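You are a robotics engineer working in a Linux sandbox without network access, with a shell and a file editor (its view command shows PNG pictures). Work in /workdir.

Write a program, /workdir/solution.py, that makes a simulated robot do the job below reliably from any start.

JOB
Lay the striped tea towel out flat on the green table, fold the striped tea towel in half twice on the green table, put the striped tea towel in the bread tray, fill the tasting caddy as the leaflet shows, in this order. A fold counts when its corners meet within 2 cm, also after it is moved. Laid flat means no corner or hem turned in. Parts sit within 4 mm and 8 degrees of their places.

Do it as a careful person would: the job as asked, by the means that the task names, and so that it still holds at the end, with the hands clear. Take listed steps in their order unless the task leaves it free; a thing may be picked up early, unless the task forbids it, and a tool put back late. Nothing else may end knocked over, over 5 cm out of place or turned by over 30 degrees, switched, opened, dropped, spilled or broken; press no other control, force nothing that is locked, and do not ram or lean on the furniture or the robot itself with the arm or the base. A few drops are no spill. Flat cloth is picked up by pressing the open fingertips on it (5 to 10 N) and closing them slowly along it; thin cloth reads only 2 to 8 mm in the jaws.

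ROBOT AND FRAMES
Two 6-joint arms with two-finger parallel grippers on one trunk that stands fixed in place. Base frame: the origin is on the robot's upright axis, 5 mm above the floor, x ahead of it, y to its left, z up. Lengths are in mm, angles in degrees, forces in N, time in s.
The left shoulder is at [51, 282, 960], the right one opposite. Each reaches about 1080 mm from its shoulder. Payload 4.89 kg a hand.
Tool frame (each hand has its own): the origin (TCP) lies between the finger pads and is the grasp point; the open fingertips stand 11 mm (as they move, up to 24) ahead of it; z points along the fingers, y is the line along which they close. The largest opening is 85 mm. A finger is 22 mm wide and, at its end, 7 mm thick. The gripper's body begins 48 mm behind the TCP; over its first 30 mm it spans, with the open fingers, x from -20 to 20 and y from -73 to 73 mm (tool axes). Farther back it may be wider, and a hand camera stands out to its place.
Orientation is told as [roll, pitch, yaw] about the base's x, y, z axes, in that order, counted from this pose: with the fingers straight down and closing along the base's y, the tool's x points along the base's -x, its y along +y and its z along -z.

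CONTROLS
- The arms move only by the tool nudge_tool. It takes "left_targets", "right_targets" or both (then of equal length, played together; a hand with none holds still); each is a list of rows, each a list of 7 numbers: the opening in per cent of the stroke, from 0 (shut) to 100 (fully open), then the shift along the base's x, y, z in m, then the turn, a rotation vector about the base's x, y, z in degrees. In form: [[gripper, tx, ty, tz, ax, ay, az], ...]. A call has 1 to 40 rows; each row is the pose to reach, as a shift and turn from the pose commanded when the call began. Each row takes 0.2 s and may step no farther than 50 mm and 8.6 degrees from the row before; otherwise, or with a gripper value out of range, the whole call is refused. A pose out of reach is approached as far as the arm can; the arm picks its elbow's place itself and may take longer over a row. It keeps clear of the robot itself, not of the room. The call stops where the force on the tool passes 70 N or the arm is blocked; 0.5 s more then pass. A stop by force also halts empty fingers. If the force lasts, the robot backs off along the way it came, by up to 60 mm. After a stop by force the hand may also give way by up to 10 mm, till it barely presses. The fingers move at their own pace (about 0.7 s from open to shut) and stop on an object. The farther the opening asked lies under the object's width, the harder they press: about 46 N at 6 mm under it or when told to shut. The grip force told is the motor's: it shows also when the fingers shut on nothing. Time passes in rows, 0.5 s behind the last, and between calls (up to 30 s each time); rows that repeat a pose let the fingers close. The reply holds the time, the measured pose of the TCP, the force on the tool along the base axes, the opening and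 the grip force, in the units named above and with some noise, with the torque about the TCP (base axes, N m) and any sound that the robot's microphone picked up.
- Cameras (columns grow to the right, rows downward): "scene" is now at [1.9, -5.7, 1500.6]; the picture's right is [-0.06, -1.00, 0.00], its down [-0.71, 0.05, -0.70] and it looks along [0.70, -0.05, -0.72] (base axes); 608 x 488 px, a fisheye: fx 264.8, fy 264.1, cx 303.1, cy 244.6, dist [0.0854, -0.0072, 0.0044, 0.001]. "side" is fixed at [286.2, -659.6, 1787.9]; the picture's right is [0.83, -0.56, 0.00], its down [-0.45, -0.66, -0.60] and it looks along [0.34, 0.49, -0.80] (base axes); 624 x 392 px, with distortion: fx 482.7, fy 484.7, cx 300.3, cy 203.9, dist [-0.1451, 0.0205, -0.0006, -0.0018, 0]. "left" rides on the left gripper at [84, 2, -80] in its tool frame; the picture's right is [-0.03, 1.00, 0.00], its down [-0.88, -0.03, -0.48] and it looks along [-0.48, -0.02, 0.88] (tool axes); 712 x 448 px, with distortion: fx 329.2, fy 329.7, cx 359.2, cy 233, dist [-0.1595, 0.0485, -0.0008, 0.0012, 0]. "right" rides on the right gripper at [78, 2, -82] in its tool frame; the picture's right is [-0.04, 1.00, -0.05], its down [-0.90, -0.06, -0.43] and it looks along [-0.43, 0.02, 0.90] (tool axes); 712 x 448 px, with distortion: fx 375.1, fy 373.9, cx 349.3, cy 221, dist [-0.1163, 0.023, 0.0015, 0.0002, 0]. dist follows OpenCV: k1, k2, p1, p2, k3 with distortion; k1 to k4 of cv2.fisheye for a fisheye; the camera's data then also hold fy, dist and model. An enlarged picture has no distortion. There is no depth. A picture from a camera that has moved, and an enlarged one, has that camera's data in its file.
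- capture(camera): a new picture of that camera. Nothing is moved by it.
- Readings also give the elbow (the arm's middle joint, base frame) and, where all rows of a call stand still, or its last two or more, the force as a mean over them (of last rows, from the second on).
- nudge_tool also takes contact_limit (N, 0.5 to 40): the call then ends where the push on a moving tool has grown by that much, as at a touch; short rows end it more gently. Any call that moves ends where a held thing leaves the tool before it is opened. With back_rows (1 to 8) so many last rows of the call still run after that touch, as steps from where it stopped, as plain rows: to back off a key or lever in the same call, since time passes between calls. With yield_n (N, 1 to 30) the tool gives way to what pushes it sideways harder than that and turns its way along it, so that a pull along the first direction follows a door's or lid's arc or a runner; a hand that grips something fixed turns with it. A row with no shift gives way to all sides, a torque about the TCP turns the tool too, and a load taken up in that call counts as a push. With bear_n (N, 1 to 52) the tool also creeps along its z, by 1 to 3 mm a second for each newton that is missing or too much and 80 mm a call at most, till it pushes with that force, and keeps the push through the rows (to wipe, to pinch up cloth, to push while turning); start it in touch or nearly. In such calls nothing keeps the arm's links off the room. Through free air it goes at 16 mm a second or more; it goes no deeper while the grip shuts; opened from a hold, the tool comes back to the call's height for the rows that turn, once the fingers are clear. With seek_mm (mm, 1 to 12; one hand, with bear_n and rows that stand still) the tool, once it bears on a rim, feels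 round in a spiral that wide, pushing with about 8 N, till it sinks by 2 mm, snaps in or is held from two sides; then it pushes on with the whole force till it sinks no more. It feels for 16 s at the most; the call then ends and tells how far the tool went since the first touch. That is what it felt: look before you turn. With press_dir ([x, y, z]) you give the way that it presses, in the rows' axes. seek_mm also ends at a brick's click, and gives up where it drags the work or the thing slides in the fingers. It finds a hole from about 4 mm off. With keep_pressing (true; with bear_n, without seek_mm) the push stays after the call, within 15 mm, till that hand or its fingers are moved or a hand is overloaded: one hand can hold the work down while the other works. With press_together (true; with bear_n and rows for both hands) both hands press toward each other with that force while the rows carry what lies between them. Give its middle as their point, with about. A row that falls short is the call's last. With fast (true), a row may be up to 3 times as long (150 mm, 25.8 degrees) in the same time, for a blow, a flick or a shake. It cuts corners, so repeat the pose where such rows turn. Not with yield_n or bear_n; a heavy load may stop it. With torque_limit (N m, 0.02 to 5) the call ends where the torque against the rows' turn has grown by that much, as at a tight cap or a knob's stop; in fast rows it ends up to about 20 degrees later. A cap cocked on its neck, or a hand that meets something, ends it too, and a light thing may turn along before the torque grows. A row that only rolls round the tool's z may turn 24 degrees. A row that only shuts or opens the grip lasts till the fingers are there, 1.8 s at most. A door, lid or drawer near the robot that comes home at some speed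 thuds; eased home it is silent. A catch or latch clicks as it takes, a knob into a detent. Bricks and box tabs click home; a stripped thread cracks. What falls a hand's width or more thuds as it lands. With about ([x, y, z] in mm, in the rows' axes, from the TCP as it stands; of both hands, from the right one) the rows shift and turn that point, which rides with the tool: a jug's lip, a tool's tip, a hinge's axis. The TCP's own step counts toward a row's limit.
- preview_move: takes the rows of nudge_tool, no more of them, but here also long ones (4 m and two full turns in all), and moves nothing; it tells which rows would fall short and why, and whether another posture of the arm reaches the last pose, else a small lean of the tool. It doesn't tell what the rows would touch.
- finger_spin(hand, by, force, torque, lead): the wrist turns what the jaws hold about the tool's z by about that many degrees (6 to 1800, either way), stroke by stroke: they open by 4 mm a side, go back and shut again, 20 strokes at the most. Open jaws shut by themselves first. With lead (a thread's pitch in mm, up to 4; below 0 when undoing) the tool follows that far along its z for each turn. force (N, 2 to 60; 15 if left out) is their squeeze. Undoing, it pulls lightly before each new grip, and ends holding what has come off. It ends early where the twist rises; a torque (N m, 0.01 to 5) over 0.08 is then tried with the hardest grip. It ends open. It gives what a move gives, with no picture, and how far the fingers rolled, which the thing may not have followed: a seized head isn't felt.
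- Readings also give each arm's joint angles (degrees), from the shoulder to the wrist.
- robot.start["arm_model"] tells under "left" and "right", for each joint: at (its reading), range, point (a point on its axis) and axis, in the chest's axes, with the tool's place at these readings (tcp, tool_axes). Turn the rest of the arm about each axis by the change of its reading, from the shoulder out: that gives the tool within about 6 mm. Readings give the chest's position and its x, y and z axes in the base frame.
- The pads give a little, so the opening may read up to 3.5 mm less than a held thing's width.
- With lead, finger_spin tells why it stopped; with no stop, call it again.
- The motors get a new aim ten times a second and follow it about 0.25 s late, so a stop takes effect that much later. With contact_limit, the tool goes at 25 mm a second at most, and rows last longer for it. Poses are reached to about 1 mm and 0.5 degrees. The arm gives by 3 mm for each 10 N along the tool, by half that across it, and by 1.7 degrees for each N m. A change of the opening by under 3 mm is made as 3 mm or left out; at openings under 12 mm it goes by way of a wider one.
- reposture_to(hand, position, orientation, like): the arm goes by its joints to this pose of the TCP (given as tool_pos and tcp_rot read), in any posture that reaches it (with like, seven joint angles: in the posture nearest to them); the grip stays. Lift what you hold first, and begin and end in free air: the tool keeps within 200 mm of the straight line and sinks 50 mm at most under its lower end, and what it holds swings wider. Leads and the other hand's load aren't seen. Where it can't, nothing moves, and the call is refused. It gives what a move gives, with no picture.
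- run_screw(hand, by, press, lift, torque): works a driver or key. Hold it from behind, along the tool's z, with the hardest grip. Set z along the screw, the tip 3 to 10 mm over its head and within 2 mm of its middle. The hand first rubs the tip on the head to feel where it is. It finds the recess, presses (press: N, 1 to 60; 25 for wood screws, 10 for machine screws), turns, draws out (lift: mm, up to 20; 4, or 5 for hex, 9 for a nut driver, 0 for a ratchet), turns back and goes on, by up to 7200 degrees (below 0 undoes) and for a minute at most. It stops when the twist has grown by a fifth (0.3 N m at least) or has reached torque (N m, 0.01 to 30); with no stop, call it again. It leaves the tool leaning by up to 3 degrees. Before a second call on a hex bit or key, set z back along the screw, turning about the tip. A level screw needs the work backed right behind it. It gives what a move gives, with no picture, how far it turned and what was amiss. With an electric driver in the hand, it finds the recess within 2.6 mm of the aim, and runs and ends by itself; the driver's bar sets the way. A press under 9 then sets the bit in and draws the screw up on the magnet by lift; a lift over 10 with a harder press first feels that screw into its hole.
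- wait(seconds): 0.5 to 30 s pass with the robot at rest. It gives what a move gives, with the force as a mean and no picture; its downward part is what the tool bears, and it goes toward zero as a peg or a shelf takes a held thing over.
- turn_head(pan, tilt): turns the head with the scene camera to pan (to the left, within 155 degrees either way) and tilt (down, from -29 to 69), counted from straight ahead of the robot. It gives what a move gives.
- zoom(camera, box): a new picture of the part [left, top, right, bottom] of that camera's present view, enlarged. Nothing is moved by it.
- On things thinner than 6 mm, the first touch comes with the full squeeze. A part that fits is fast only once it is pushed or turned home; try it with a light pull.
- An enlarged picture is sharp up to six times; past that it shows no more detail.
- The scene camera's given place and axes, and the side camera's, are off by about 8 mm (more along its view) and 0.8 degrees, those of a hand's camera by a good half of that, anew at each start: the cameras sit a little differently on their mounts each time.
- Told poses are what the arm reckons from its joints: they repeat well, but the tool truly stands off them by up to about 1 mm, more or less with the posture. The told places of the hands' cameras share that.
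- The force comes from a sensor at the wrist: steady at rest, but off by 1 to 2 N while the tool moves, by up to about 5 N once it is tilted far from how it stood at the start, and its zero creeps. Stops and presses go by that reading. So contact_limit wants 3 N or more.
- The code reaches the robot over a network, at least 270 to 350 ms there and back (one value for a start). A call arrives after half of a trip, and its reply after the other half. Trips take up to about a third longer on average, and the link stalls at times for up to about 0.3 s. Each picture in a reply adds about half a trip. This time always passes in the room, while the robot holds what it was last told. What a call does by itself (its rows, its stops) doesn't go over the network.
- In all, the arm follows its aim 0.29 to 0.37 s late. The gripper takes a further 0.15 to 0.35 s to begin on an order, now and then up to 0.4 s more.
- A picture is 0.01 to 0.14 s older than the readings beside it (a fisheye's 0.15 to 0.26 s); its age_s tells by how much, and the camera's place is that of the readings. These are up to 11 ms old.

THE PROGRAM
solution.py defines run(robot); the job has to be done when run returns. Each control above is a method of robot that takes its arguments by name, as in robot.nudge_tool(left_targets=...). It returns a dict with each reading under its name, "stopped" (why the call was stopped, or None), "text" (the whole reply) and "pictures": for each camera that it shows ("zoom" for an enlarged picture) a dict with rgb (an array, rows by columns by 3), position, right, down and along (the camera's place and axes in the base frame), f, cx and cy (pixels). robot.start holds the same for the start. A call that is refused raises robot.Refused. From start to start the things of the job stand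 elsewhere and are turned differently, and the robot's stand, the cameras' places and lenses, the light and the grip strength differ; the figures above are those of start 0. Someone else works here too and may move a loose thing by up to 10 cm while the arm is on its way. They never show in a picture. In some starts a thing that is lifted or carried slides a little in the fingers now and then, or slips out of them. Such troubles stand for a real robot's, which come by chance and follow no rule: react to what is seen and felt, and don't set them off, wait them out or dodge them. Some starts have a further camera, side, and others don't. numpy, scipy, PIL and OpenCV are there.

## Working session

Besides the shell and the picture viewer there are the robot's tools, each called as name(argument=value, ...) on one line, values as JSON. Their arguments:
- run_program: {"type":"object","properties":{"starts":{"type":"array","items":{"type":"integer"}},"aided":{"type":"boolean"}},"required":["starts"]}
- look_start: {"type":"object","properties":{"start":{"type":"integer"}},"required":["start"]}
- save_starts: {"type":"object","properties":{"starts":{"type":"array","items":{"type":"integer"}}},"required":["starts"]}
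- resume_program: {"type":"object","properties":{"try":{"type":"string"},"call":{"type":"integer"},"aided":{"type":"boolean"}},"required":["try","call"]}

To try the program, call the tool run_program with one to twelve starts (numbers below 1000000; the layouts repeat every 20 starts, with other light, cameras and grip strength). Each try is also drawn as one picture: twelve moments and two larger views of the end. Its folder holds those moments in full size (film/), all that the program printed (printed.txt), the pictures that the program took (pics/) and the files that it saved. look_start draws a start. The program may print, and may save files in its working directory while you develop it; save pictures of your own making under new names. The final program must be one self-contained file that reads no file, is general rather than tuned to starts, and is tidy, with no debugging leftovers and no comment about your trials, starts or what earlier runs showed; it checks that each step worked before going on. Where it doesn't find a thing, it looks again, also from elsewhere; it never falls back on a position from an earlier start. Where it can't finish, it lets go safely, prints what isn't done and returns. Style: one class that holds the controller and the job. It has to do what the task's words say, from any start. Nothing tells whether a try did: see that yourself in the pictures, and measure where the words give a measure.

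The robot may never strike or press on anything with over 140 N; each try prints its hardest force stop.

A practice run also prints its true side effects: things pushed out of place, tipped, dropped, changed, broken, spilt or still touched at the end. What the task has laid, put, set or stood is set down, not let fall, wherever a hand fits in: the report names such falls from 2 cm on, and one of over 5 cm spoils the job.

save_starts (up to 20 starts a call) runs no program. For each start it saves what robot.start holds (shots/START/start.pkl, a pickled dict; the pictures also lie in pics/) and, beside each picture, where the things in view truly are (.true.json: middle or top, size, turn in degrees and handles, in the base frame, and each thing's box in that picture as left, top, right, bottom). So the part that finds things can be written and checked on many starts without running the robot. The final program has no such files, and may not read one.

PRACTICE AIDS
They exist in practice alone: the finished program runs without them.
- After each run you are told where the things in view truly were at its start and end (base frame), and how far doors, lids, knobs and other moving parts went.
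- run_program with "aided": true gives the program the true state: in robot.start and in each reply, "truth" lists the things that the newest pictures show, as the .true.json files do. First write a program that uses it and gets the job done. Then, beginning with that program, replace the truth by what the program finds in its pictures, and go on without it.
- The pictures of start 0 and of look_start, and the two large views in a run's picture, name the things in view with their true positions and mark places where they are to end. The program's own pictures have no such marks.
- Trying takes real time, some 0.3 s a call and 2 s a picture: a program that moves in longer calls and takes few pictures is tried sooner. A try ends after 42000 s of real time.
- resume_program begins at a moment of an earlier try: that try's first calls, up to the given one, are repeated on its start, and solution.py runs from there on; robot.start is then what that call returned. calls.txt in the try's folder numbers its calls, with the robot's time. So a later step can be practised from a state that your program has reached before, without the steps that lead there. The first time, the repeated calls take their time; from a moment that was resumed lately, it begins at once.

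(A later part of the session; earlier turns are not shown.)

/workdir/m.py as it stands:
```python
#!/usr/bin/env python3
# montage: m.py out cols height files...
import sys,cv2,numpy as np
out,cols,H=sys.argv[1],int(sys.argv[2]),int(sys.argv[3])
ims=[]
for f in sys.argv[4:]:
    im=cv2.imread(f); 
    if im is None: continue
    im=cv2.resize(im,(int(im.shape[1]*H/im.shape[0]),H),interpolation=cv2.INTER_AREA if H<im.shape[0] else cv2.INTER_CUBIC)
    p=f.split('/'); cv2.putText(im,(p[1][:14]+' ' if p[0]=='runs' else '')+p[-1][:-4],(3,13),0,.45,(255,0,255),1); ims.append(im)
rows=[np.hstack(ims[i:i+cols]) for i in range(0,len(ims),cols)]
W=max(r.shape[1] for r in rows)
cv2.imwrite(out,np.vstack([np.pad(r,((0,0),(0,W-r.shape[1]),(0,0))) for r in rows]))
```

resume_program(try="009_start38", call=103, aided=true)

```text
start 38: the program ran to its end; ended at 374 s after 25 calls; force stops 0; side effects: none; picture: runs/012_start38/film.png
truly, at the start (base frame, mm): striped tea towel middle [777.0, 68.0, 767.0], its own corners [[897.0, 78.0, 748.0], [808.0, 113.0, 748.0], [634.0, 13.0, 748.0], [756.0, 102.0, 796.0]], 20% lying open; green table top [875.0, 84.0, 747.0], turned -89.0 degrees; bread tray top [832.0, 305.0, 752.0], turned -40.0 degrees; strawberry jam jar middle [769.0, -78.0, 770.0], turned -179.0 degrees; spoon pot middle [978.0, -132.0, 773.0], turned -140.0 degrees; marmalade jar middle [649.0, -251.0, 770.0], turned 150.0 degrees; spoon pot middle [934.0, -218.0, 773.0], turned -142.0 degrees; blueberry jam jar middle [634.0, -329.0, 770.0], turned -149.0 degrees; spoon pot middle [1053.0, -334.0, 773.0], turned -164.0 degrees; plain mini bagel middle [635.0, -407.0, 758.0], turned -106.0 degrees
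truly, at the end (base frame, mm): striped tea towel middle [727.0, 2.0, 746.0], its own corners [[551.0, 152.0, 710.0], [580.0, -128.0, 703.0], [876.0, -143.0, 772.0], [873.0, 134.0, 763.0]], 80% lying open; green table top [875.0, 84.0, 747.0], turned -89.0 degrees; bread tray top [924.0, 306.0, 752.0], turned -37.0 degrees; strawberry jam jar middle [704.0, -327.0, 770.0], turned 164.0 degrees; spoon pot middle [707.0, -268.0, 773.0], turned 175.0 degrees; marmalade jar middle [649.0, -251.0, 770.0], turned 150.0 degrees; spoon pot middle [934.0, -218.0, 773.0], turned -142.0 degrees; blueberry jam jar middle [634.0, -329.0, 770.0], turned -149.0 degrees; spoon pot middle [1053.0, -334.0, 773.0], turned -164.0 degrees; tasting caddy middle [829.0, -254.0, 759.0], turned -59.0 degrees; bread tray middle [924.0, 306.0, 762.0], turned -37.0 degrees; leaflet middle [1146.0, -82.0, 871.0], turned -84.0 degrees; dowel middle [923.0, -453.0, 822.0], turned 174.0 degrees; plain mini bagel middle [635.0, -407.0, 758.0], turned -106.0 degrees
variant 1
```

resume_program(try="009_start38", call=103, aided=true)

```text
start 38: the program ran to its end; ended at 331 s after 10 calls; force stops 0; side effects: none; picture: runs/013_start38/film.png
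truly, at the start (base frame, mm): striped tea towel middle [777.0, 68.0, 767.0], its own corners [[897.0, 78.0, 748.0], [808.0, 113.0, 748.0], [634.0, 13.0, 748.0], [756.0, 102.0, 796.0]], 20% lying open; green table top [875.0, 84.0, 747.0], turned -89.0 degrees; bread tray top [832.0, 305.0, 752.0], turned -40.0 degrees; strawberry jam jar middle [769.0, -78.0, 770.0], turned -179.0 degrees; spoon pot middle [978.0, -132.0, 773.0], turned -140.0 degrees; marmalade jar middle [649.0, -251.0, 770.0], turned 150.0 degrees; spoon pot middle [934.0, -218.0, 773.0], turned -142.0 degrees; blueberry jam jar middle [634.0, -329.0, 770.0], turned -149.0 degrees; spoon pot middle [1053.0, -334.0, 773.0], turned -164.0 degrees; plain mini bagel middle [635.0, -407.0, 758.0], turned -106.0 degrees
truly, at the end (base frame, mm): striped tea towel middle [829.0, 7.0, 751.0], its own corners [[645.0, 161.0, 766.0], [633.0, -120.0, 748.0], [956.0, -128.0, 779.0], [955.0, 118.0, 760.0]], 83% lying open; green table top [875.0, 84.0, 747.0], turned -89.0 degrees; bread tray top [832.0, 305.0, 752.0], turned -40.0 degrees; strawberry jam jar middle [704.0, -327.0, 770.0], turned 164.0 degrees; spoon pot middle [707.0, -268.0, 773.0], turned 175.0 degrees; marmalade jar middle [649.0, -251.0, 770.0], turned 150.0 degrees; spoon pot middle [934.0, -218.0, 773.0], turned -142.0 degrees; blueberry jam jar middle [634.0, -329.0, 770.0], turned -149.0 degrees; spoon pot middle [1053.0, -334.0, 773.0], turned -164.0 degrees; tasting caddy middle [829.0, -254.0, 759.0], turned -59.0 degrees; bread tray middle [832.0, 305.0, 762.0], turned -40.0 degrees; leaflet middle [1146.0, -82.0, 871.0], turned -84.0 degrees; dowel middle [923.0, -453.0, 822.0], turned 174.0 degrees; plain mini bagel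 middle [635.0, -407.0, 758.0], turned -106.0 degrees; dowel middle [915.0, -498.0, 822.0], turned 174.0 degrees
variant 2
```

```bash
cd /workdir; rm -f v/*.png; python3 m.py v/a.png 5 330 runs/01[123]_start38/see*.png; grep -h "^TC\|TXT\|STOP" runs/01[123]_start38/log.txt | cut -c1-300
```

```text
TC open [[69, 82, 20], [56, -198, 1], [388, -225, 25], [382, 50, 3]]
TC top [[69, 82, 20], [56, -198, 1], [388, -225, 25], [382, 50, 3]] [0.83, 775.0]
TC taut [[362, 54, 410], [370, -229, 403], [388, -242, 61], [409, 28, 64]]
TC laid [[-7, 54, 2], [-9, -226, -7], [335, -244, 9], [340, 33, 4]]
TC top [[6, 42, -67], [-7, -234, -63], [334, -244, 9], [337, 35, 4]] [0.82, 764.0]
TC top [[-22, 74, -38], [2, -206, -44], [294, -228, 20], [299, 50, 15]] [0.79, 770.0]
#113 nudge_tool t=340.7 real=93 L[16] [480.0, 135.5, 755.8] [66, 0, -89] F[0.0, 0.7, 0.6] g13.7 R[16] [484.7, -114.3, 747.6] [-68, 0, 91] F[0.4, 0.8, 1.5] g14.4  TXT left hand out of reach, approached as far as the arm can: row 16 (row 16: the arm would meet the other arm; short by 27.0 mm and 6.0 d
#115 nudge_tool t=343.6 real=96 L[6] [483.0, 135.1, 754.5] [67, 0, -89] F[-0.3, 1.7, 0.4] g60.5 R[6] [495.7, -114.4, 747.6] [-71, 0, 91] F[-0.1, 0.8, 1.1] g60.5  TXT left hand out of reach, approached as far as the arm can: row 1 (row 1: the arm would meet the other arm; short by 8.0 mm and 2.0 degr
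TC at [[-22, 74, -38], [2, -206, -44], [294, -228, 20], [299, 50, 15]]
TC taut [[-22, 74, -38], [2, -206, -44], [294, -228, 20], [299, 50, 15]]
TC laid [[-22, 74, -37], [2, -206, -44], [298, -227, 25], [300, 50, 16]]
TC top [[-22, 74, -37], [2, -206, -44], [298, -227, 25], [300, 50, 16]] [0.8, 772.0]
TC turned [[71, 81, 19], [55, -199, 1], [365, -200, 10], [373, 20, 4]]
TC top [[72, 81, 19], [55, -199, 1], [378, -213, 32], [381, 33, 13]] [0.83, 779.0]
```

View /workdir/v/a.png

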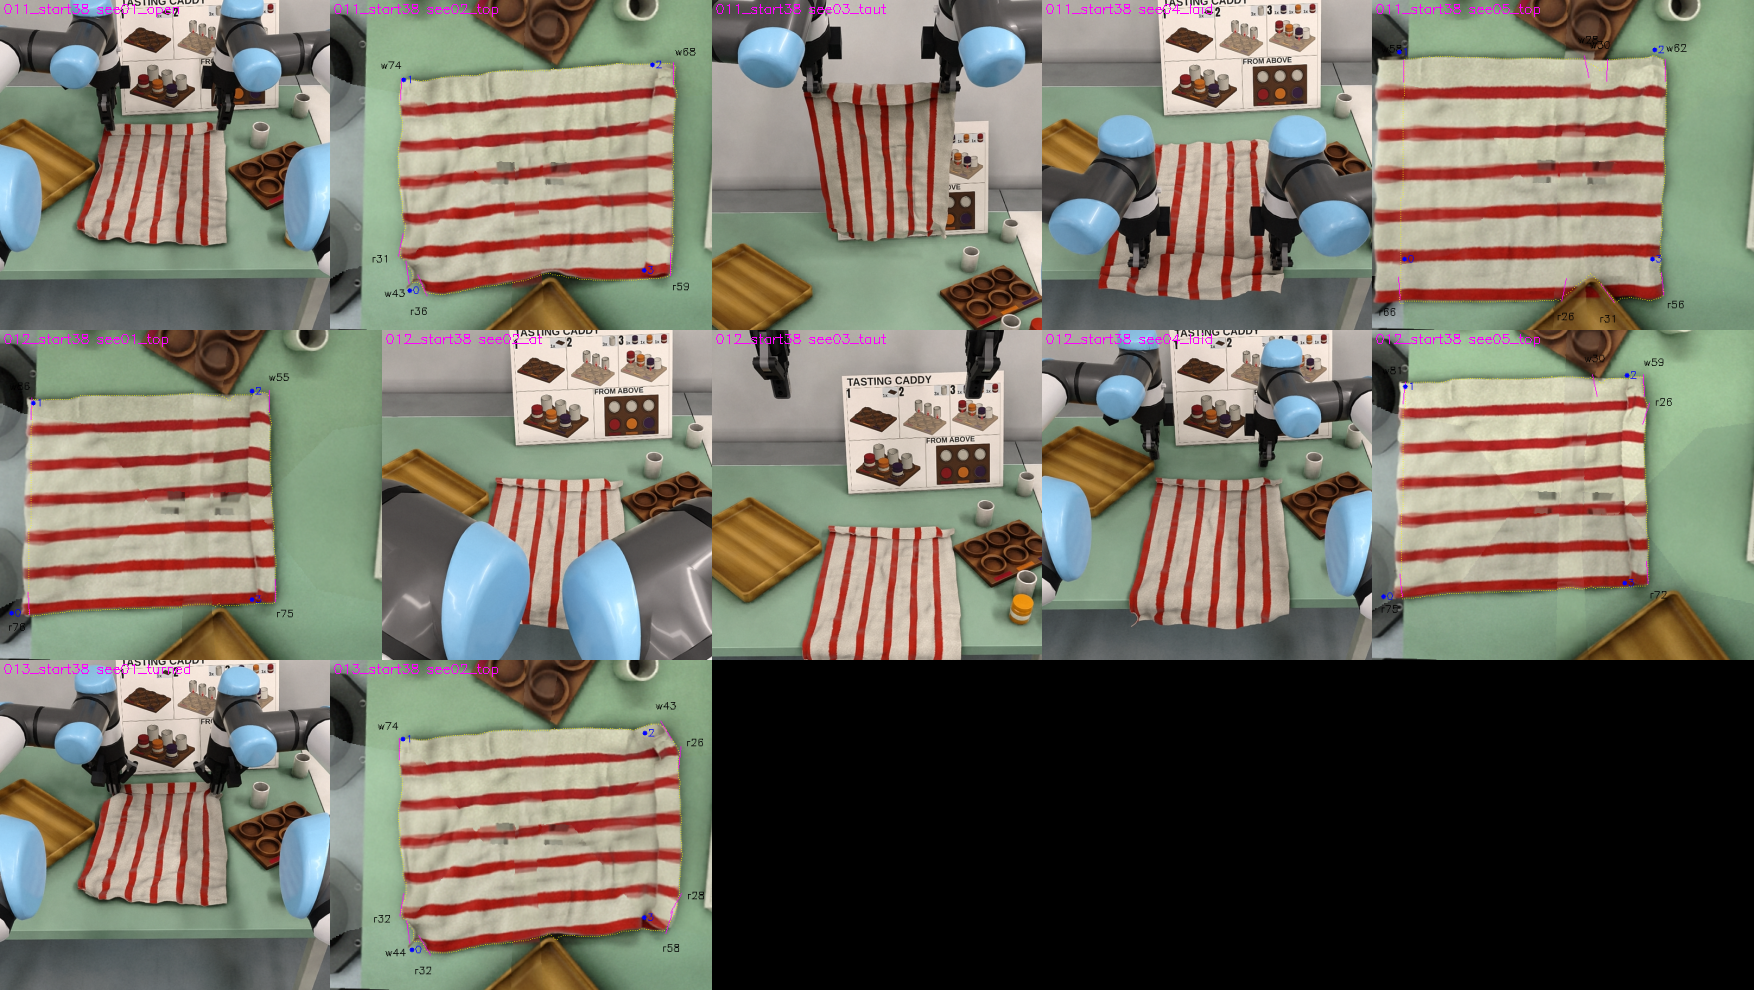

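```bash
cd /workdir && ls && wc -l src/*.py && cat solution.py && cat dev.py && cat dj.py
```

```text
__pycache__
cal5.pkl
core.py
dev.py
dj.py
exp.py
fake.py
lib0.py
m.py
mont.py
pics
runs
shots
solution.py
src
start0
story.py
t1.py
t10.py
t2.py
t3.py
t4.py
t5.py
t6.py
t7.py
t8.py
t9.py
v
var
  150 src/a_head.py
   57 src/b_calib.py
  178 src/c_things.py
   58 src/d_towel.py
  180 src/m_motion.py
  199 src/n_survey.py
  101 src/p_parts.py
  111 src/q_cloth.py
  221 src/r_towel.py
   34 src/s_fold.py
 1289 total
import sys
sys.path.insert(0,'/workdir')
from dj import *
def run(robot):
    v=variant()
    r,j=resume(robot,'009_start38','see12',103)
    way=heading(j.ahead); j.bed-=8
    def H(h,d,z,span,lean=0): return np.array([*j.spot(d,j.bed+SIDE[h]*span/2),z,j.ahead-SIDE[h]*90,*lean*way])
    def go(*S,**o): return j.lead({h:[H(h,*s) for s in S] for h in HANDS},**o)
    def grip(o,**k): j.move({h:[(None,None,o)] for h in HANDS},**k)
    if v==0:
        go((390,45,244),speed=60); grip(75,settle=5); j.debug('open'); j.let_go(HANDS,75)
        t=j.see_towel(); c=j.corners_of(t)
        spots=[(a+30*way+22*unit(b-a),bearing(b-a)) for a,b in (c[:2],c[1::-1])]
        holds=j.plan_pinch(spots); j.hover(holds); j.pinch(holds); s=dist(spots[0][0],spots[1][0])
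        go((110,60,s),(250,280,s,20),(370,420,s,45),speed=100,settle=5); j.debug('taut')
        go((400,410,s,45),speed=50,settle=4)
        go((385,385,s,45),(300,345,s,35),(160,200,s,10),(20,40,s),(5,5,s),speed=100); j.debug('laid')
        j.let_go(HANDS); j.see_towel()
    if v==1:
        go((300,200,244),(70,450,244),(-70,450,244),(-60,150,244),(40,75,244),(200,40,244),(317,10,244),speed=150)
        j.let_go(HANDS); t=j.see_towel(); C=np.array(tc(j)); j.bed=C[:2,1].mean(); s=abs(C[0,1]-C[1,1])-30
        go((-80,120,s,45),(-70,-40,s,85)); grip(60.)
        R={h:attitude(j.ahead-SIDE[h]*90,85,j.ahead) for h in HANDS}
        j.move({h:[(at(j.spot(-3,j.bed+SIDE[h]*s/2),j.floor+1)-24*R[h][:,2],R[h],60.)] for h in HANDS},speed=60); j.debug('at')
        j.robot.capture(camera='left'); grip(0.,settle=2); j.robot.capture(camera='left')
        go((0,80,s,60),(70,450,s),speed=150,settle=3); j.debug('taut')
        go((-70,450,s),(-60,150,s),(40,75,s),(200,40,s),(380,6,s),speed=140); j.debug('laid')
        j.let_go(HANDS); j.see_towel()
    if v==2:
        go((390,8,244),speed=60)
        j.lead({h:[j.hold(h)+[0,0,0,SIDE[h]*80,0,0]] for h in HANDS}); j.debug('turned')
        j.let_go(HANDS); j.see_towel()
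"""development helpers: recorder, loader"""
import pickle,glob,json,time,os,sys,cv2,numpy as np
def load_core():
    ns={}
    for f in sorted(glob.glob('/workdir/src/*.py')): pass
    src=''.join(open(f).read() for f in sorted(glob.glob('/workdir/src/*.py')))
    open('/workdir/core.py','w').write(src)
class Rec:
    def __init__(s,robot):
        s._r=robot; s.start=dict(robot.start); s.Refused=robot.Refused; s.n=0; s.t0=time.time()
        if 'arm_model' not in s.start: s.start['arm_model']=pickle.load(open('/workdir/shots/0/start.pkl','rb'))['arm_model']
        s.truth=s.start.get('truth'); s.f=open('log.txt','a'); s.npic=0
        if 'left_tool_pos' not in s.start: s.start.update(robot.wait(seconds=0.5)); s.n+=1
        if not all(h in s.start.get('pictures',{}) for h in ('left','right')):
            s.start['pictures']={h:robot.capture(camera=h)['pictures'][h] for h in ('left','right')}; s.n+=2
    def log(s,*a):
        with np.printoptions(precision=1,suppress=True,linewidth=200): print(*a,file=s.f,flush=True)
    def thing(s,name): return [t for t in s.truth if name in t['name']]
    def __getattr__(s,name):
        def call(**kw):
            t=time.time(); r=getattr(s._r,name)(**kw); s.n+=1
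            if r.get('truth'): s.truth=r['truth']
            m=f"#{s.n} {name} t={r.get('clock')} real={time.time()-s.t0:.0f}"
            if name=='nudge_tool':
                for h in ('left','right'):
                    if h+'_targets' in kw: m+=f" {h[0].upper()}[{len(kw[h+'_targets'])}] {r[h+'_tool_pos']} {[round(x) for x in r[h+'_tcp_rot']]} F{r[h+'_wrist_force']} g{r[h+'_finger_gap']}"
                m+=' '+str({k:v for k,v in kw.items() if 'targets' not in k} or '')
                if r['stopped']: m+=' STOP '+r['stopped'][:90]
                extra=[l for l in r['text'].split('\n') if not l.startswith(('left_','right_','clock','chest','head','left joints','right joints')) and l.strip() and l not in (r['stopped'] or '')]
                if extra and not r['stopped']: m+=' TXT '+' | '.join(extra)[:200]
            elif name in('capture','zoom'):
                m+=f" {kw['camera']} pic{s.npic}"; s.npic+=1
                if r.get('truth') and s.thing('towel'): T=s.thing('towel')[0]; m+=f" TRUE {np.array(T['own_corners']).astype(int).tolist()} open {T['lies_open']} top {T['top_z']}"
            s.log(m)
            with open('replies.pkl','ab') as f: pickle.dump((name,kw,{**r,'pictures':{c:{**p,'rgb':cv2.imencode('.png',p['rgb'],[cv2.IMWRITE_PNG_COMPRESSION,1])[1]} for c,p in r.get('pictures',{}).items()}}),f)
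            return r
        return call
def pics(run):
    out=[]
    for f in sorted(glob.glob(run+'/pics/*.png'),key=lambda f:int(os.path.basename(f).split('_')[0])):
        if os.path.basename(f).startswith('000'): continue
        out.append(f)
    return out
def pic(f):
    p=json.load(open(f[:-4]+'.json')); p['rgb']=cv2.imread(f)[...,::-1].copy(); return p
def replies(run):
    out=[]
    with open(run+'/replies.pkl','rb') as f:
        while True:
            try: out.append(pickle.load(f))
            except EOFError: return out
def sheet(name,ims,cols,rgb=True):
    H=max(i.shape[0] for i in ims); W=max(i.shape[1] for i in ims)
    ims=[np.dstack([i]*3) if i.ndim==2 else i for i in ims]
    ims=[np.pad(i,((0,H-i.shape[0]+2),(0,W-i.shape[1]+2),(0,0))) for i in ims]
    ims+=[ims[0]*0]*(-len(ims)%cols)
    im=np.vstack([np.hstack(ims[i:i+cols]) for i in range(0,len(ims),cols)]).astype(np.uint8)
    cv2.imwrite(name,im[...,::-1] if rgb else im)
def label(im,t,p=(4,16)):
    im=np.ascontiguousarray(im); cv2.putText(im,str(t),p,0,.55,(255,0,255),2); return im
def offline(cls=None):
    import core,types
    st=pickle.load(open('/workdir/shots/0/start.pkl','rb'))
    return (cls or core.TeaTable)(types.SimpleNamespace(start=st))
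def sub(f,a,b,n=1):
    p=glob.glob(f'/workdir/src/{f}*.py')[0]; s=open(p).read(); assert s.count(a)>=1 and (n==0 or s.count(a)==n),(f,a,s.count(a)); open(p,'w').write(s.replace(a,b)); load_core()
def redef(f,code):
    """replace (or append) the functions given in code in src file f"""
    import re
    p=glob.glob(f'/workdir/src/{f}*.py')[0]; s=open(p).read()
    ind=re.search(r'^( *)def ',code,re.M).group(1)
    for part in re.split(rf'^(?={ind}def )',code,flags=re.M):
        if not part.strip(): continue
        name=re.match(r' *def (\w+)',part).group(1); part=part.rstrip('\n')+'\n'
        m=re.search(rf'^{ind}def {name}\(.*\n(?:\n*{ind}    .*\n)*',s,re.M)
        s=s[:m.start()]+part+s[m.end():] if m else s+('\n' if ind else '\n\n')+part
    open(p,'w').write(s); load_core()
def undef(f,*names):
    import re
    p=glob.glob(f'/workdir/src/{f}*.py')[0]; s=open(p).read()
    for name in names:
        m=re.search(rf'(?<=\n)\n+^( {{0,4}})def {name}\(.*\n(?:\n*\1    .*\n)*',s,re.M); s=s[:m.start()]+s[m.end():]
    open(p,'w').write(s); load_core()

def decode(r): return {**r,'pictures':{c:{**p,'rgb':cv2.imdecode(p['rgb'],1)} for c,p in r['pictures'].items()}}
def save(j,name):
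    pickle.dump({**{k:v for k,v in j.__dict__.items() if k!='robot' and not callable(v)},'ncall':j.robot.n},open(f'state_{name}.pkl','wb')); j.robot.log('STATE',name,'call',j.robot.n)
def restore(j,run,name,live=True):
    d=pickle.load(open(f'/workdir/runs/{run}/state_{name}.pkl','rb'))
    if live: j.robot.n+=d['ncall']
    j.__dict__.update(d); return j
def startno(): return int(os.getcwd().split('start')[-1].split('_')[0])
def trace(cls,*names):
    for n in names:
        def w(self,*a,_f=getattr(cls,n),_n=n,**k):
            t=time.process_time(); r=_f(self,*a,**k); self.robot.log('>>',_n,short(a),'=',short(r),f'cpu {time.process_time()-t:.1f}'); return r
        setattr(cls,n,w)
def short(x):
    if isinstance(x,dict): return {k:short(v) for k,v in x.items() if k not in('rgb',)} if 'rgb' not in x else 'view'
    if isinstance(x,(list,tuple)): return [short(v) for v in x]
    if isinstance(x,np.ndarray): return np.round(x.astype(float),1).tolist() if x.size<9 else 'arr'
    if isinstance(x,(float,np.floating)): return round(float(x),2)
    if isinstance(x,(np.bool_,np.integer)): return x.item()
    return x
if __name__=='__main__': load_core()
"""dev subclass with logging"""
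from core import *
from dev import *
def towel_img(j,t,C=None):
    P=grid(t['low'],t['low']+660); S=[sample(v,at(P,j.floor+NAP)) for v in t['views']]
    w=np.array([s[1]+1e-3 for s in S])[...,None]; im=((np.array([s[0] for s in S])*w).sum(0)/w.sum(0)).astype(np.uint8)
    im=np.ascontiguousarray(im)
    for p in outline(t['mask']).astype(int)[::3]: im[p[1],p[0]]=(255,255,0)
    for c in t['tips']:
        if c['likeness']>.25:
            q=(c['point']-t['low']).astype(int); cv2.line(im,tuple(q),tuple((q+30*heading(c['short'])).astype(int)),(255,0,255),1)
            cv2.putText(im,f"{'wr'[c['red']]}{c['likeness']*100:.0f}",tuple((q-22*heading(c['inward'])+[-14,5]).astype(int)),0,.45,(0,0,0),1)
    if C is not None:
        for k,p in enumerate(C):
            q=(p[:2]-t['low']).astype(int); cv2.circle(im,tuple(q),3,(0,0,255),-1); cv2.putText(im,str(k),tuple(q+4),0,.45,(0,0,255),1)
    return im[110:550,50:560]
class J(TeaTable):
    nsee=0; ndbg=0; film=True
    def C(s): return np.array(s.robot.thing('towel')[0]['own_corners']) if s.robot.truth and s.robot.thing('towel') else None
    def read_towel(s,*a,**k):
        t=super().read_towel(*a,**k); s.nsee+=1
        kind='top' if len(a[0])>1 else 'head' if a[0][0]['origin'][2]>1400 else 'close'
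        cv2.imwrite(f'see{s.nsee:02d}_{kind}.png',towel_img(s,t,s.C())[...,::-1])
        pickle.dump((t,s.C()),open(f'see{s.nsee:02d}.pkl','wb')); save(s,f'see{s.nsee:02d}')
        s.robot.log('TC',kind,tc(s) if s.C() is not None else None,s.C() is not None and [s.robot.thing('towel')[0][k] for k in('lies_open','top_z')])
        return t
    def debug(s,name,*a):
        s.robot.log('DBG',name,short(a))
        if not s.film: return
        s.nsee+=1
        if not hasattr(s,'sv'): s.sv=make_view(s.robot.capture(camera='scene')['pictures']['scene']); s.sv['rgb']=s.sv['rgb'][:1,:1]
        m=(s.pose('left')[0]+s.pose('right')[0])/2
        c=at(s.spot(200,s.bed),s.floor+60) if name!='taut' else m-[0,0,200]
        p=project(s.sv,c); b=(np.r_[p-75,p+75]).astype(int).tolist()
        cv2.imwrite(f'see{s.nsee:02d}_{name}.png',s.robot.zoom(camera='scene',box=b)['pictures']['zoom']['rgb'][...,::-1])
        if s.C() is not None: s.robot.log('TC',name,tc(s))
trace(TeaTable,'plan_carry','spot_part','carry_part','survey','pinch','take_tip','fetch_corner','trail','spread')

def resume(robot,run,name,call,cls=None):
    r=Rec(robot); j=(cls or J)(r); keep={k:getattr(j,k) for k in('state','aim','opening')}
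    restore(j,run,name,False); j.__dict__.update(keep); r.n+=call; j.nsee=0
    j.opening={h:0.0 if j.gap(h)<10 else j.gap(h) for h in HANDS}
    return r,j

def variant():
    for k in range(20):
        try: os.mkdir(f'/workdir/var/{k}'); print('variant',k); return k
        except FileExistsError: pass
def tc(j):
    C=j.C(); return np.c_[j.on_table(C),C[:,2]-j.floor].round().astype(int).tolist()
```

```bash
cd /workdir && cat src/a_head.py src/d_towel.py src/m_motion.py
```

```text
"""Lay a tea towel flat, fold it twice, put it in the bread tray and fill the tasting caddy.

Lengths are in mm and angles in degrees, in the base frame, unless a name says otherwise.
"""
import functools
import itertools

import cv2
import numpy as np
from scipy import ndimage, optimize
from scipy.spatial.transform import Rotation

HANDS = ("left", "right")
SIDE = {"left": 1.0, "right": -1.0}
OTHER = {"left": "right", "right": "left"}
UP = np.array([0.0, 0.0, 1.0])
FINGERS_DOWN = np.diag([-1.0, 1.0, -1.0])
CELL = 2.5
LEVELS = np.array([3.0, 26.0, 36.0, 56.0, 90.0, 130.0, 175.0, 240.0, 330.0])


class Trouble(Exception):
    """A step of the job could not be done."""


# ---------------------------------------------------------------- geometry

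def unit(v):
    v = np.asarray(v, float)
    return v / max(np.linalg.norm(v), 1e-9)


def dist(a, b):
    return float(np.linalg.norm(np.asarray(a, float) - b))


def heading(angle):
    return np.array([np.cos(np.radians(angle)), np.sin(np.radians(angle))])


def bearing(v):
    return float(np.degrees(np.arctan2(v[1], v[0])))


def across(v):
    return np.array([-v[1], v[0]])


def wrap(angle, period=360.0):
    return (angle + period / 2) % period - period / 2


def at(xy, z):
    """Points of the plane, put at a height."""
    xy = np.asarray(xy, float)[..., :2]
    return np.concatenate([xy, np.broadcast_to(z, xy.shape[:-1])[..., None]], axis=-1)


def turn(rotvec):
    return Rotation.from_rotvec(rotvec, degrees=True).as_matrix()


def turn_between(a, b):
    return Rotation.from_matrix(b @ a.T).as_rotvec(degrees=True)


def attitude(yaw=0.0, lean=0.0, toward=0.0):
    """Tool axes: fingers down and turned by yaw, then leant so that they point toward a bearing."""
    return turn(-lean * at(across(heading(toward)), 0.0)) @ turn(yaw * UP) @ FINGERS_DOWN


def tip_reach(opening):
    """How far the fingertips stand ahead of the TCP."""
    return float(np.interp(opening, [0, 35, 55, 70, 85], [24.0, 23.5, 20.5, 16.5, 11.0]))


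@functools.lru_cache(64)
def finger_balls(opening):
    """Both fingers as balls (x, y, z, radius) in the tool frame."""
    half, tip = opening / 2, tip_reach(opening)
    shape = [(6, half + 4, tip - 5, 5.5), (5, half + 6, tip - 18, 7), (4, half + 9, tip - 32, 10),
             (0, half + 18, tip - 50, 18), (0, 38 + 0.18 * opening, -60, 22)]
    return np.unique([(a * x, b * y, z, r) for x, y, z, r in shape for a in (1, -1) for b in (1, -1)], axis=0)


# ---------------------------------------------------------------- cameras

def project(view, points):
    """Pixels of base-frame points; points that the lens cannot see land far outside the picture."""
    q = (np.asarray(points, float) - view["origin"]) @ view["axes"].T
    depth = np.maximum(q[..., 2], 1e-6)
    x, y = q[..., 0] / depth, q[..., 1] / depth
    r2 = np.minimum(x * x + y * y, 1e4)
    k = view["dist"]
    if view["fisheye"]:
        r = np.sqrt(r2) + 1e-12
        t = np.arctan(r)
        gain = t * np.polyval([k[3], k[2], k[1], k[0], 1.0], t * t) / r
        u, v = x * gain, y * gain
    else:
        gain = np.polyval([k[4], k[1], k[0], 1.0], r2)
        u = x * gain + 2 * k[2] * x * y + k[3] * (r2 + 2 * x * x)
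        v = y * gain + k[2] * (r2 + 2 * y * y) + 2 * k[3] * x * y
    pixels = np.stack([u, v], axis=-1) * view["focal"] + view["centre"]
    return np.where((r2 > (30.0 if view["fisheye"] else 3.0))[..., None], -1e4, pixels)


def rays(view, pixels):
    """Unit directions, in the base frame, of pixels."""
    pixels = np.asarray(pixels, float).reshape(-1, 1, 2)
    lens = np.diag([*view["focal"], 1.0])
    lens[:2, 2] = view["centre"]
    if view["fisheye"]:
        flat = cv2.fisheye.undistortPoints(pixels, lens, view["dist"])
    else:
        flat = cv2.undistortPointsIter(pixels, lens, view["dist"], None, None, (cv2.TERM_CRITERIA_COUNT, 30, 0))
    directions = at(flat[:, 0], 1.0) @ view["axes"]
    return directions / np.linalg.norm(directions, axis=1, keepdims=True)


def make_view(picture, error=np.zeros(6)):
    """A picture with its camera model; error is the mount's shift and turn in the camera's axes."""
    axes = np.array([picture["right"], picture["down"], picture["along"]], float)
    return {"rgb": np.asarray(picture["rgb"], np.uint8),
            "origin": np.asarray(picture["position"], float) + error[:3] @ axes,
            "axes": turn(error[3:]) @ axes,
            "focal": np.array([picture["f"], picture.get("fy", picture["f"])], float),
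            "centre": np.array([picture["cx"], picture["cy"]], float),
            "dist": np.asarray(picture.get("dist", np.zeros(5)), float),
            "fisheye": picture.get("model") == "fisheye"}


def sample(view, points, image=None):
    """What the picture shows at a 2-D array of base-frame points, and which of them it covers."""
    image = view["rgb"] if image is None else image
    pixels = project(view, points).astype(np.float32)
    seen = np.all((pixels >= 0) & (pixels <= np.array(image.shape[1::-1]) - 1), axis=-1)
    if "hidden" in view:
        seen &= cv2.remap(view["hidden"], pixels, None, cv2.INTER_NEAREST) == 0
    return cv2.remap(image, pixels, None, cv2.INTER_LINEAR), seen


def grid(low, high, step=1.0):
    """Plane points of a map whose columns run along x and whose rows run along y."""
    return np.stack(np.meshgrid(np.arange(low[0], high[0], step), np.arange(low[1], high[1], step)), axis=-1)


def ball_gap(a, b):
    """The least distance between two sets of balls (x, y, z, radius)."""
    return float((np.linalg.norm(a[:, None, :3] - b[:, :3], axis=-1) - a[:, None, 3] - b[:, 3]).min())


# ---------------------------------------------------------------- the towel in pictures

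TOWEL_LENGTH, TOWEL_WIDTH = 415.0, 285.0
STRIPE_PITCH, STRIPE_WIDTH = 47.5, 13.0
NAP = 8.0
CORNER = 0.55
PINCH = 40.0
HIGH = 450.0


def tips(mask):
    """The convex points of an outline in a 1 mm map, as (point, bearing into the cloth, angle)."""
    line = ndimage.gaussian_filter1d(outline(mask), 1.5, axis=0, mode="wrap")
    back, on = (np.roll(line, shift, axis=0) - line for shift in (20, -20))
    first, second = (np.degrees(np.arctan2(v[:, 1], v[:, 0])) for v in (back, on))
    angle = (second - first) % 360
    peaks = np.flatnonzero((angle == ndimage.minimum_filter1d(angle, 25, mode="wrap")) & (angle < 168))
    return [(line[k], first[k] + angle[k] / 2, angle[k]) for k in peaks]


def match_corner(cloth, red, point, inward):
    """How well a tip looks like a true corner: likeness, point, bearings of its long and short hem, red hem."""
    along, over = np.meshgrid(np.arange(-10.0, 38, 4), np.arange(-11.0, 58, 2))
    inside = (along > 0) & (over > 0)
    nearness = np.exp(-np.hypot(along, over) / 45)
    best = (0.0,)
    for red_hem, side, swing in itertools.product((True, False), (1, -1), range(-24, 25, 6)):
        stripe = inside & ((over if red_hem else -over) % STRIPE_PITCH < STRIPE_WIDTH)
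        long, short = inward + swing - side * 45, inward + swing + side * 45
        apexes = point + grid((-4, -4), (5, 5), 2).reshape(-1, 2)
        spots = apexes[:, None] + (along[..., None] * heading(long) + over[..., None] * heading(short)).reshape(-1, 2)
        has_cloth, has_red = (cv2.remap(image, spots.astype(np.float32), None, cv2.INTER_LINEAR) for image in (cloth, red))
        likeness = 1.0
        for region, seen in ((along < 0, 1 - has_cloth), (over < 0, 1 - has_cloth), (stripe, has_red),
                             (inside & ~stripe, has_cloth * (1 - has_red))):
            weights = (region * nearness).ravel()
            likeness = likeness * (seen @ weights) / weights.sum()
        if likeness.max() >= best[0]:
            best = (float(likeness.max()), apexes[likeness.argmax()], long, short, red_hem)
    return dict(zip(("likeness", "point", "long", "short", "red"), best))


def quadrangle(mask):
    """The corners of the four straight lines that an outline follows best."""
    line = outline(mask)
    corners = cv2.boxPoints(cv2.minAreaRect(line)).astype(float)
    for _ in range(2):
        sides = []
        for a, b in zip(corners, np.roll(corners, -1, axis=0)):
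            along, off = placed(line - a, 0.0, -bearing(b - a)).T
            near = line[(abs(along / dist(a, b) - 0.5) < 0.45) & (abs(off) < 40)]
            sides.append(cv2.fitLine(near if len(near) > 5 else np.float32([a, b]), cv2.DIST_L1, 0, 0.01, 0.001)[:, 0])
        normals = [np.array([across(side[:2]) for side in pair]) for pair in zip(np.roll(sides, 1, axis=0), sides)]
        corners = np.array([np.linalg.lstsq(n, [n[0] @ a[2:], n[1] @ b[2:]], rcond=None)[0]
                            for n, a, b in zip(normals, np.roll(sides, 1, axis=0), sides)], float)
    return corners


class TeaTable:
    """The controller of both arms and the job."""

    def __init__(self, robot):
        self.robot = robot
        self.state = dict(robot.start)
        self.aim = {hand: self.pose(hand) for hand in HANDS}
        self.opening = {hand: min(self.gap(hand), 85.0) for hand in HANDS}
        self.arm = {hand: self.measure_arm(hand) for hand in HANDS}
        self.mount = {camera: np.zeros(6) for camera in (*HANDS, "scene")}
        self.cells = grid((400, -800), (1350, 850), CELL)
        self.top = np.ones(self.cells.shape[:2], bool)
        self.floor = 750.0
        self.scale = 1.0
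        self.parts = []
        self.grasp = {}

    # ------------------------------------------------------------ arms

    def pose(self, hand):
        axes = Rotation.from_euler("xyz", self.state[hand + "_tcp_rot"], degrees=True).as_matrix()
        return np.array(self.state[hand + "_tool_pos"], float), axes @ FINGERS_DOWN

    def gap(self, hand):
        return float(self.state[hand + "_finger_gap"])

    def force(self, hand):
        return np.array(self.state[hand + "_wrist_force"], float)

    def measure_arm(self, hand):
        """The arm's link lengths and the place of its camera."""
        model = self.robot.start["arm_model"][hand]
        point, axis = np.array(model["point"]), np.array(model["axis"])
        upper, lower = (np.linalg.norm(np.cross(point[a] - point[b], axis[1])) for a, b in ((1, 3), (3, 4)))
        position, axes = self.pose(hand)
        camera = self.robot.start["pictures"][hand]
        return {"base": point[0] + self.state["chest position"], "upper": upper, "lower": lower,
                "offset": (point[5] - point[0]) @ axis[1],
                "wrist": abs((point[6] - point[5]) @ axis[5]),
                "tool": abs((point[5] - model["tcp"]) @ axis[6]),
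                "camera": (np.array(camera["position"]) - 14 * np.array(camera["along"]) - position) @ axes}

    def play(self, rows, **options):
        """Send rows of (position, axes, opening) for one or both hands; tell whether they ran to the end."""
        count = len(next(iter(rows.values())))
        for first in range(0, count, 40):
            batch = {hand: rows[hand][first:first + 40] for hand in rows}
            targets = {hand + "_targets": [[float(np.clip(opening / 0.85, 0, 100)),
                                            *((position - self.aim[hand][0]) / 1000).tolist(),
                                            *turn_between(self.aim[hand][1], axes).tolist()]
                                           for position, axes, opening in batch[hand]] for hand in batch}
            self.state.update(self.robot.nudge_tool(**targets, **options))
            for hand in batch:
                position, axes, self.opening[hand] = batch[hand][-1]
                reached, reached_axes = self.pose(hand)
                off = dist(position, reached) > 2.5 or np.linalg.norm(turn_between(axes, reached_axes)) > 1.5
                share = 1.0 if off or self.state["stopped"] else 0.3
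                self.aim[hand] = (position + share * (reached - position),
                                  turn(share * turn_between(axes, reached_axes)) @ axes)
            if self.state["stopped"]:
                return False
        return True

    def move(self, paths, speed=220.0, settle=0, **options):
        """Lead hands together through equally many (position, axes, opening) waypoints; None keeps a value."""
        rows = {hand: [] for hand in paths}
        last = {hand: (*self.aim[hand], self.opening[hand]) for hand in paths}
        for waypoints in zip(*paths.values()):
            goal = {hand: tuple(old if new is None else new for old, new in zip(last[hand], waypoint))
                    for hand, waypoint in zip(paths, waypoints)}
            spin = {hand: turn_between(last[hand][1], goal[hand][1]) for hand in paths}
            count = int(max(max(dist(goal[hand][0], last[hand][0]) / (0.2 * speed),
                                np.linalg.norm(spin[hand]) / 8.0) for hand in paths)) + 1
            for hand in paths:
                shift = goal[hand][0] - last[hand][0]
                rows[hand] += [(last[hand][0] + shift * k / count, turn(spin[hand] * k / count) @ last[hand][1],
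                                goal[hand][2]) for k in range(1, count + 1)]
            last = goal
        return self.play({hand: rows[hand] + rows[hand][-1:] * settle for hand in rows}, **options)

    def wrist_joints(self, hand, position, axes):
        """The three wrist joints' places at a tool pose, from the tool inward."""
        arm = self.arm[hand]
        last = position - arm["tool"] * axes[:, 2]
        out = (last - arm["base"])[:2]
        swing = np.degrees(np.arcsin(np.clip(arm["offset"] / np.linalg.norm(out), -1, 1)))
        normal = at(across(heading(bearing(out) - swing)), 0.0)
        middle = last - arm["wrist"] * unit(np.cross(axes[:, 2], normal))
        return last, middle, middle - arm["offset"] * normal

    def slack(self, hand, position, axes):
        """How much farther the arm could stretch at a tool pose."""
        arm = self.arm[hand]
        return arm["upper"] + arm["lower"] - dist(self.wrist_joints(hand, position, axes)[2], arm["base"])

    def outward(self, hand, place):
        """The bearing of a place from the arm's base."""
        return bearing(place[:2] - self.arm[hand]["base"][:2])

    def balls(self, hand, position, axes, opening):
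        """Hand, wrist and the end of the forearm at a tool pose, as balls (x, y, z, radius)."""
        arm = self.arm[hand]
        tool = np.vstack([finger_balls(opening), [*arm["camera"], 27],
                          [(0, 0, -z, r) for z, r in ((75, 36), (115, 55), (160, 42), (200, 42), (248, 48))]])
        last, middle, first = self.wrist_joints(hand, position, axes)
        span = min(dist(first, arm["base"]), arm["upper"] + arm["lower"])
        inward = unit(arm["base"] - first)
        cosine = (span ** 2 + arm["lower"] ** 2 - arm["upper"] ** 2) / (2 * span * arm["lower"])
        forearm = cosine * inward + np.sqrt(max(1 - cosine ** 2, 0)) * unit(UP - inward[2] * inward)
        wrist = [(last + middle) / 2, middle, (middle + first) / 2, *(first + k * forearm for k in (0, 70, 140, 210))]
        return np.vstack([np.c_[position + tool[:, :3] @ axes.T, tool[:, 3]], np.c_[wrist, np.full(len(wrist), 50.0)]])

    def fingertips(self, place, height, axes, opening):
        """The waypoint that has the fingertips' lowest edge at this height over a place on the table."""
        overhang = 11 * abs(axes[2, 0]) + (opening / 2 + 7) * abs(axes[2, 1])
        return at(place, self.floor + height + overhang) - tip_reach(opening) * axes[:, 2], axes, opening

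    def travel(self, goals, height=130.0, **options):
        """Bring hands to waypoints by way of a height over the table, turning each wrist within its range."""
        paths = {}
        spins = {hand: self.wrist_yaw(hand, *goal[:2]) - self.wrist_yaw(hand, *self.aim[hand])
                 for hand, goal in goals.items()}
        shares = np.linspace(0, 1, 3 + int(max(map(abs, spins.values())) / 23))
        for hand, (position, axes, opening) in goals.items():
            start, start_axes = self.aim[hand]
            lifted, over = (at(p, max(p[2], self.floor + height)) for p in (start, position))
            tilt = turn_between(start_axes, turn(-spins[hand] * UP) @ axes)
            paths[hand] = []
            for share in shares:
                between = turn(share * spins[hand] * UP) @ turn(share * tilt) @ start_axes
                point = lifted + share * (over - lifted)
                while self.slack(hand, point, between) < 6:
                    point = point + 4 * unit(self.arm[hand]["base"] - point) * [1, 1, 0.2]
                paths[hand].append((point, between, opening if share else None))
            paths[hand].append((position, None, None))
        return self.move(paths, **options) and self.arrived(goals)

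    def arrived(self, goals):
        return all(dist(self.pose(hand)[0], goal[0]) < 4 for hand, goal in goals.items())

    def rest(self, hand):
        """A waypoint out of the way of the other arm and of the head's view."""
        return self.arm[hand]["base"] + [420, SIDE[hand] * 110, 110], attitude(), 85.0

    def look(self, camera, around=None):
        """A new view with the table's shade; with base-frame points given, one that is enlarged on them."""
        view = self.tinted(self.unmasked(camera, self.robot.capture(camera=camera)["pictures"][camera]))
        if around is None:
            return view
        pixels = np.clip(project(view, around), 0, view["rgb"].shape[1::-1])
        box = np.r_[np.floor(pixels.min(axis=0)), np.ceil(pixels.max(axis=0))].astype(int)
        if min(box[2:] - box[:2]) < 20:
            return view
        return self.tinted(self.unmasked(camera, self.robot.zoom(camera=camera, box=box.tolist())["pictures"]["zoom"]))

    def unmasked(self, camera, picture, pose=None):
        """The view of a picture, without the parts that the camera's own fingers hide."""
        view = make_view(picture, self.mount[camera])
        if camera in HANDS:
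            position, axes, opening = pose or (*self.pose(camera), self.gap(camera))
            view["hidden"] = np.zeros(view["rgb"].shape[:2], np.uint8)
            half, tip = opening / 2, tip_reach(opening)
            finger = [(13, half - 2, tip + 2), (13, half + 11, tip + 2), (14, half - 2, tip - 40), (15, half + 23, tip - 40)]
            links = finger[2:] + [(22, 5, -50), (22, 76, -50), (20, half + 35, tip - 48)]
            for shape, side in itertools.product((finger, links), (1, -1)):
                points = np.array([(a * x, side * y, z) for x, y, z in shape for a in (1, -1)]) @ axes.T + position
                pixels = project(view, points)
                cv2.fillConvexPoly(view["hidden"], cv2.convexHull(pixels[pixels[:, 0] > -1e3].astype(np.int32)), 1)
        return view

    def wrist_yaw(self, hand, position, axes):
        """The tool's yaw, counted without a jump over the range of the arm's last joint."""
        straight = self.straight(hand, position, axes)
        return straight + wrap(bearing([axes[1, 1] - axes[0, 0], -axes[1, 0] - axes[0, 1]]) - straight)

    def straight(self, hand, position, axes):
        """The yaw at which the arm's last joint is in the middle of its range."""
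        return self.outward(hand, self.wrist_joints(hand, position, axes)[2])
```

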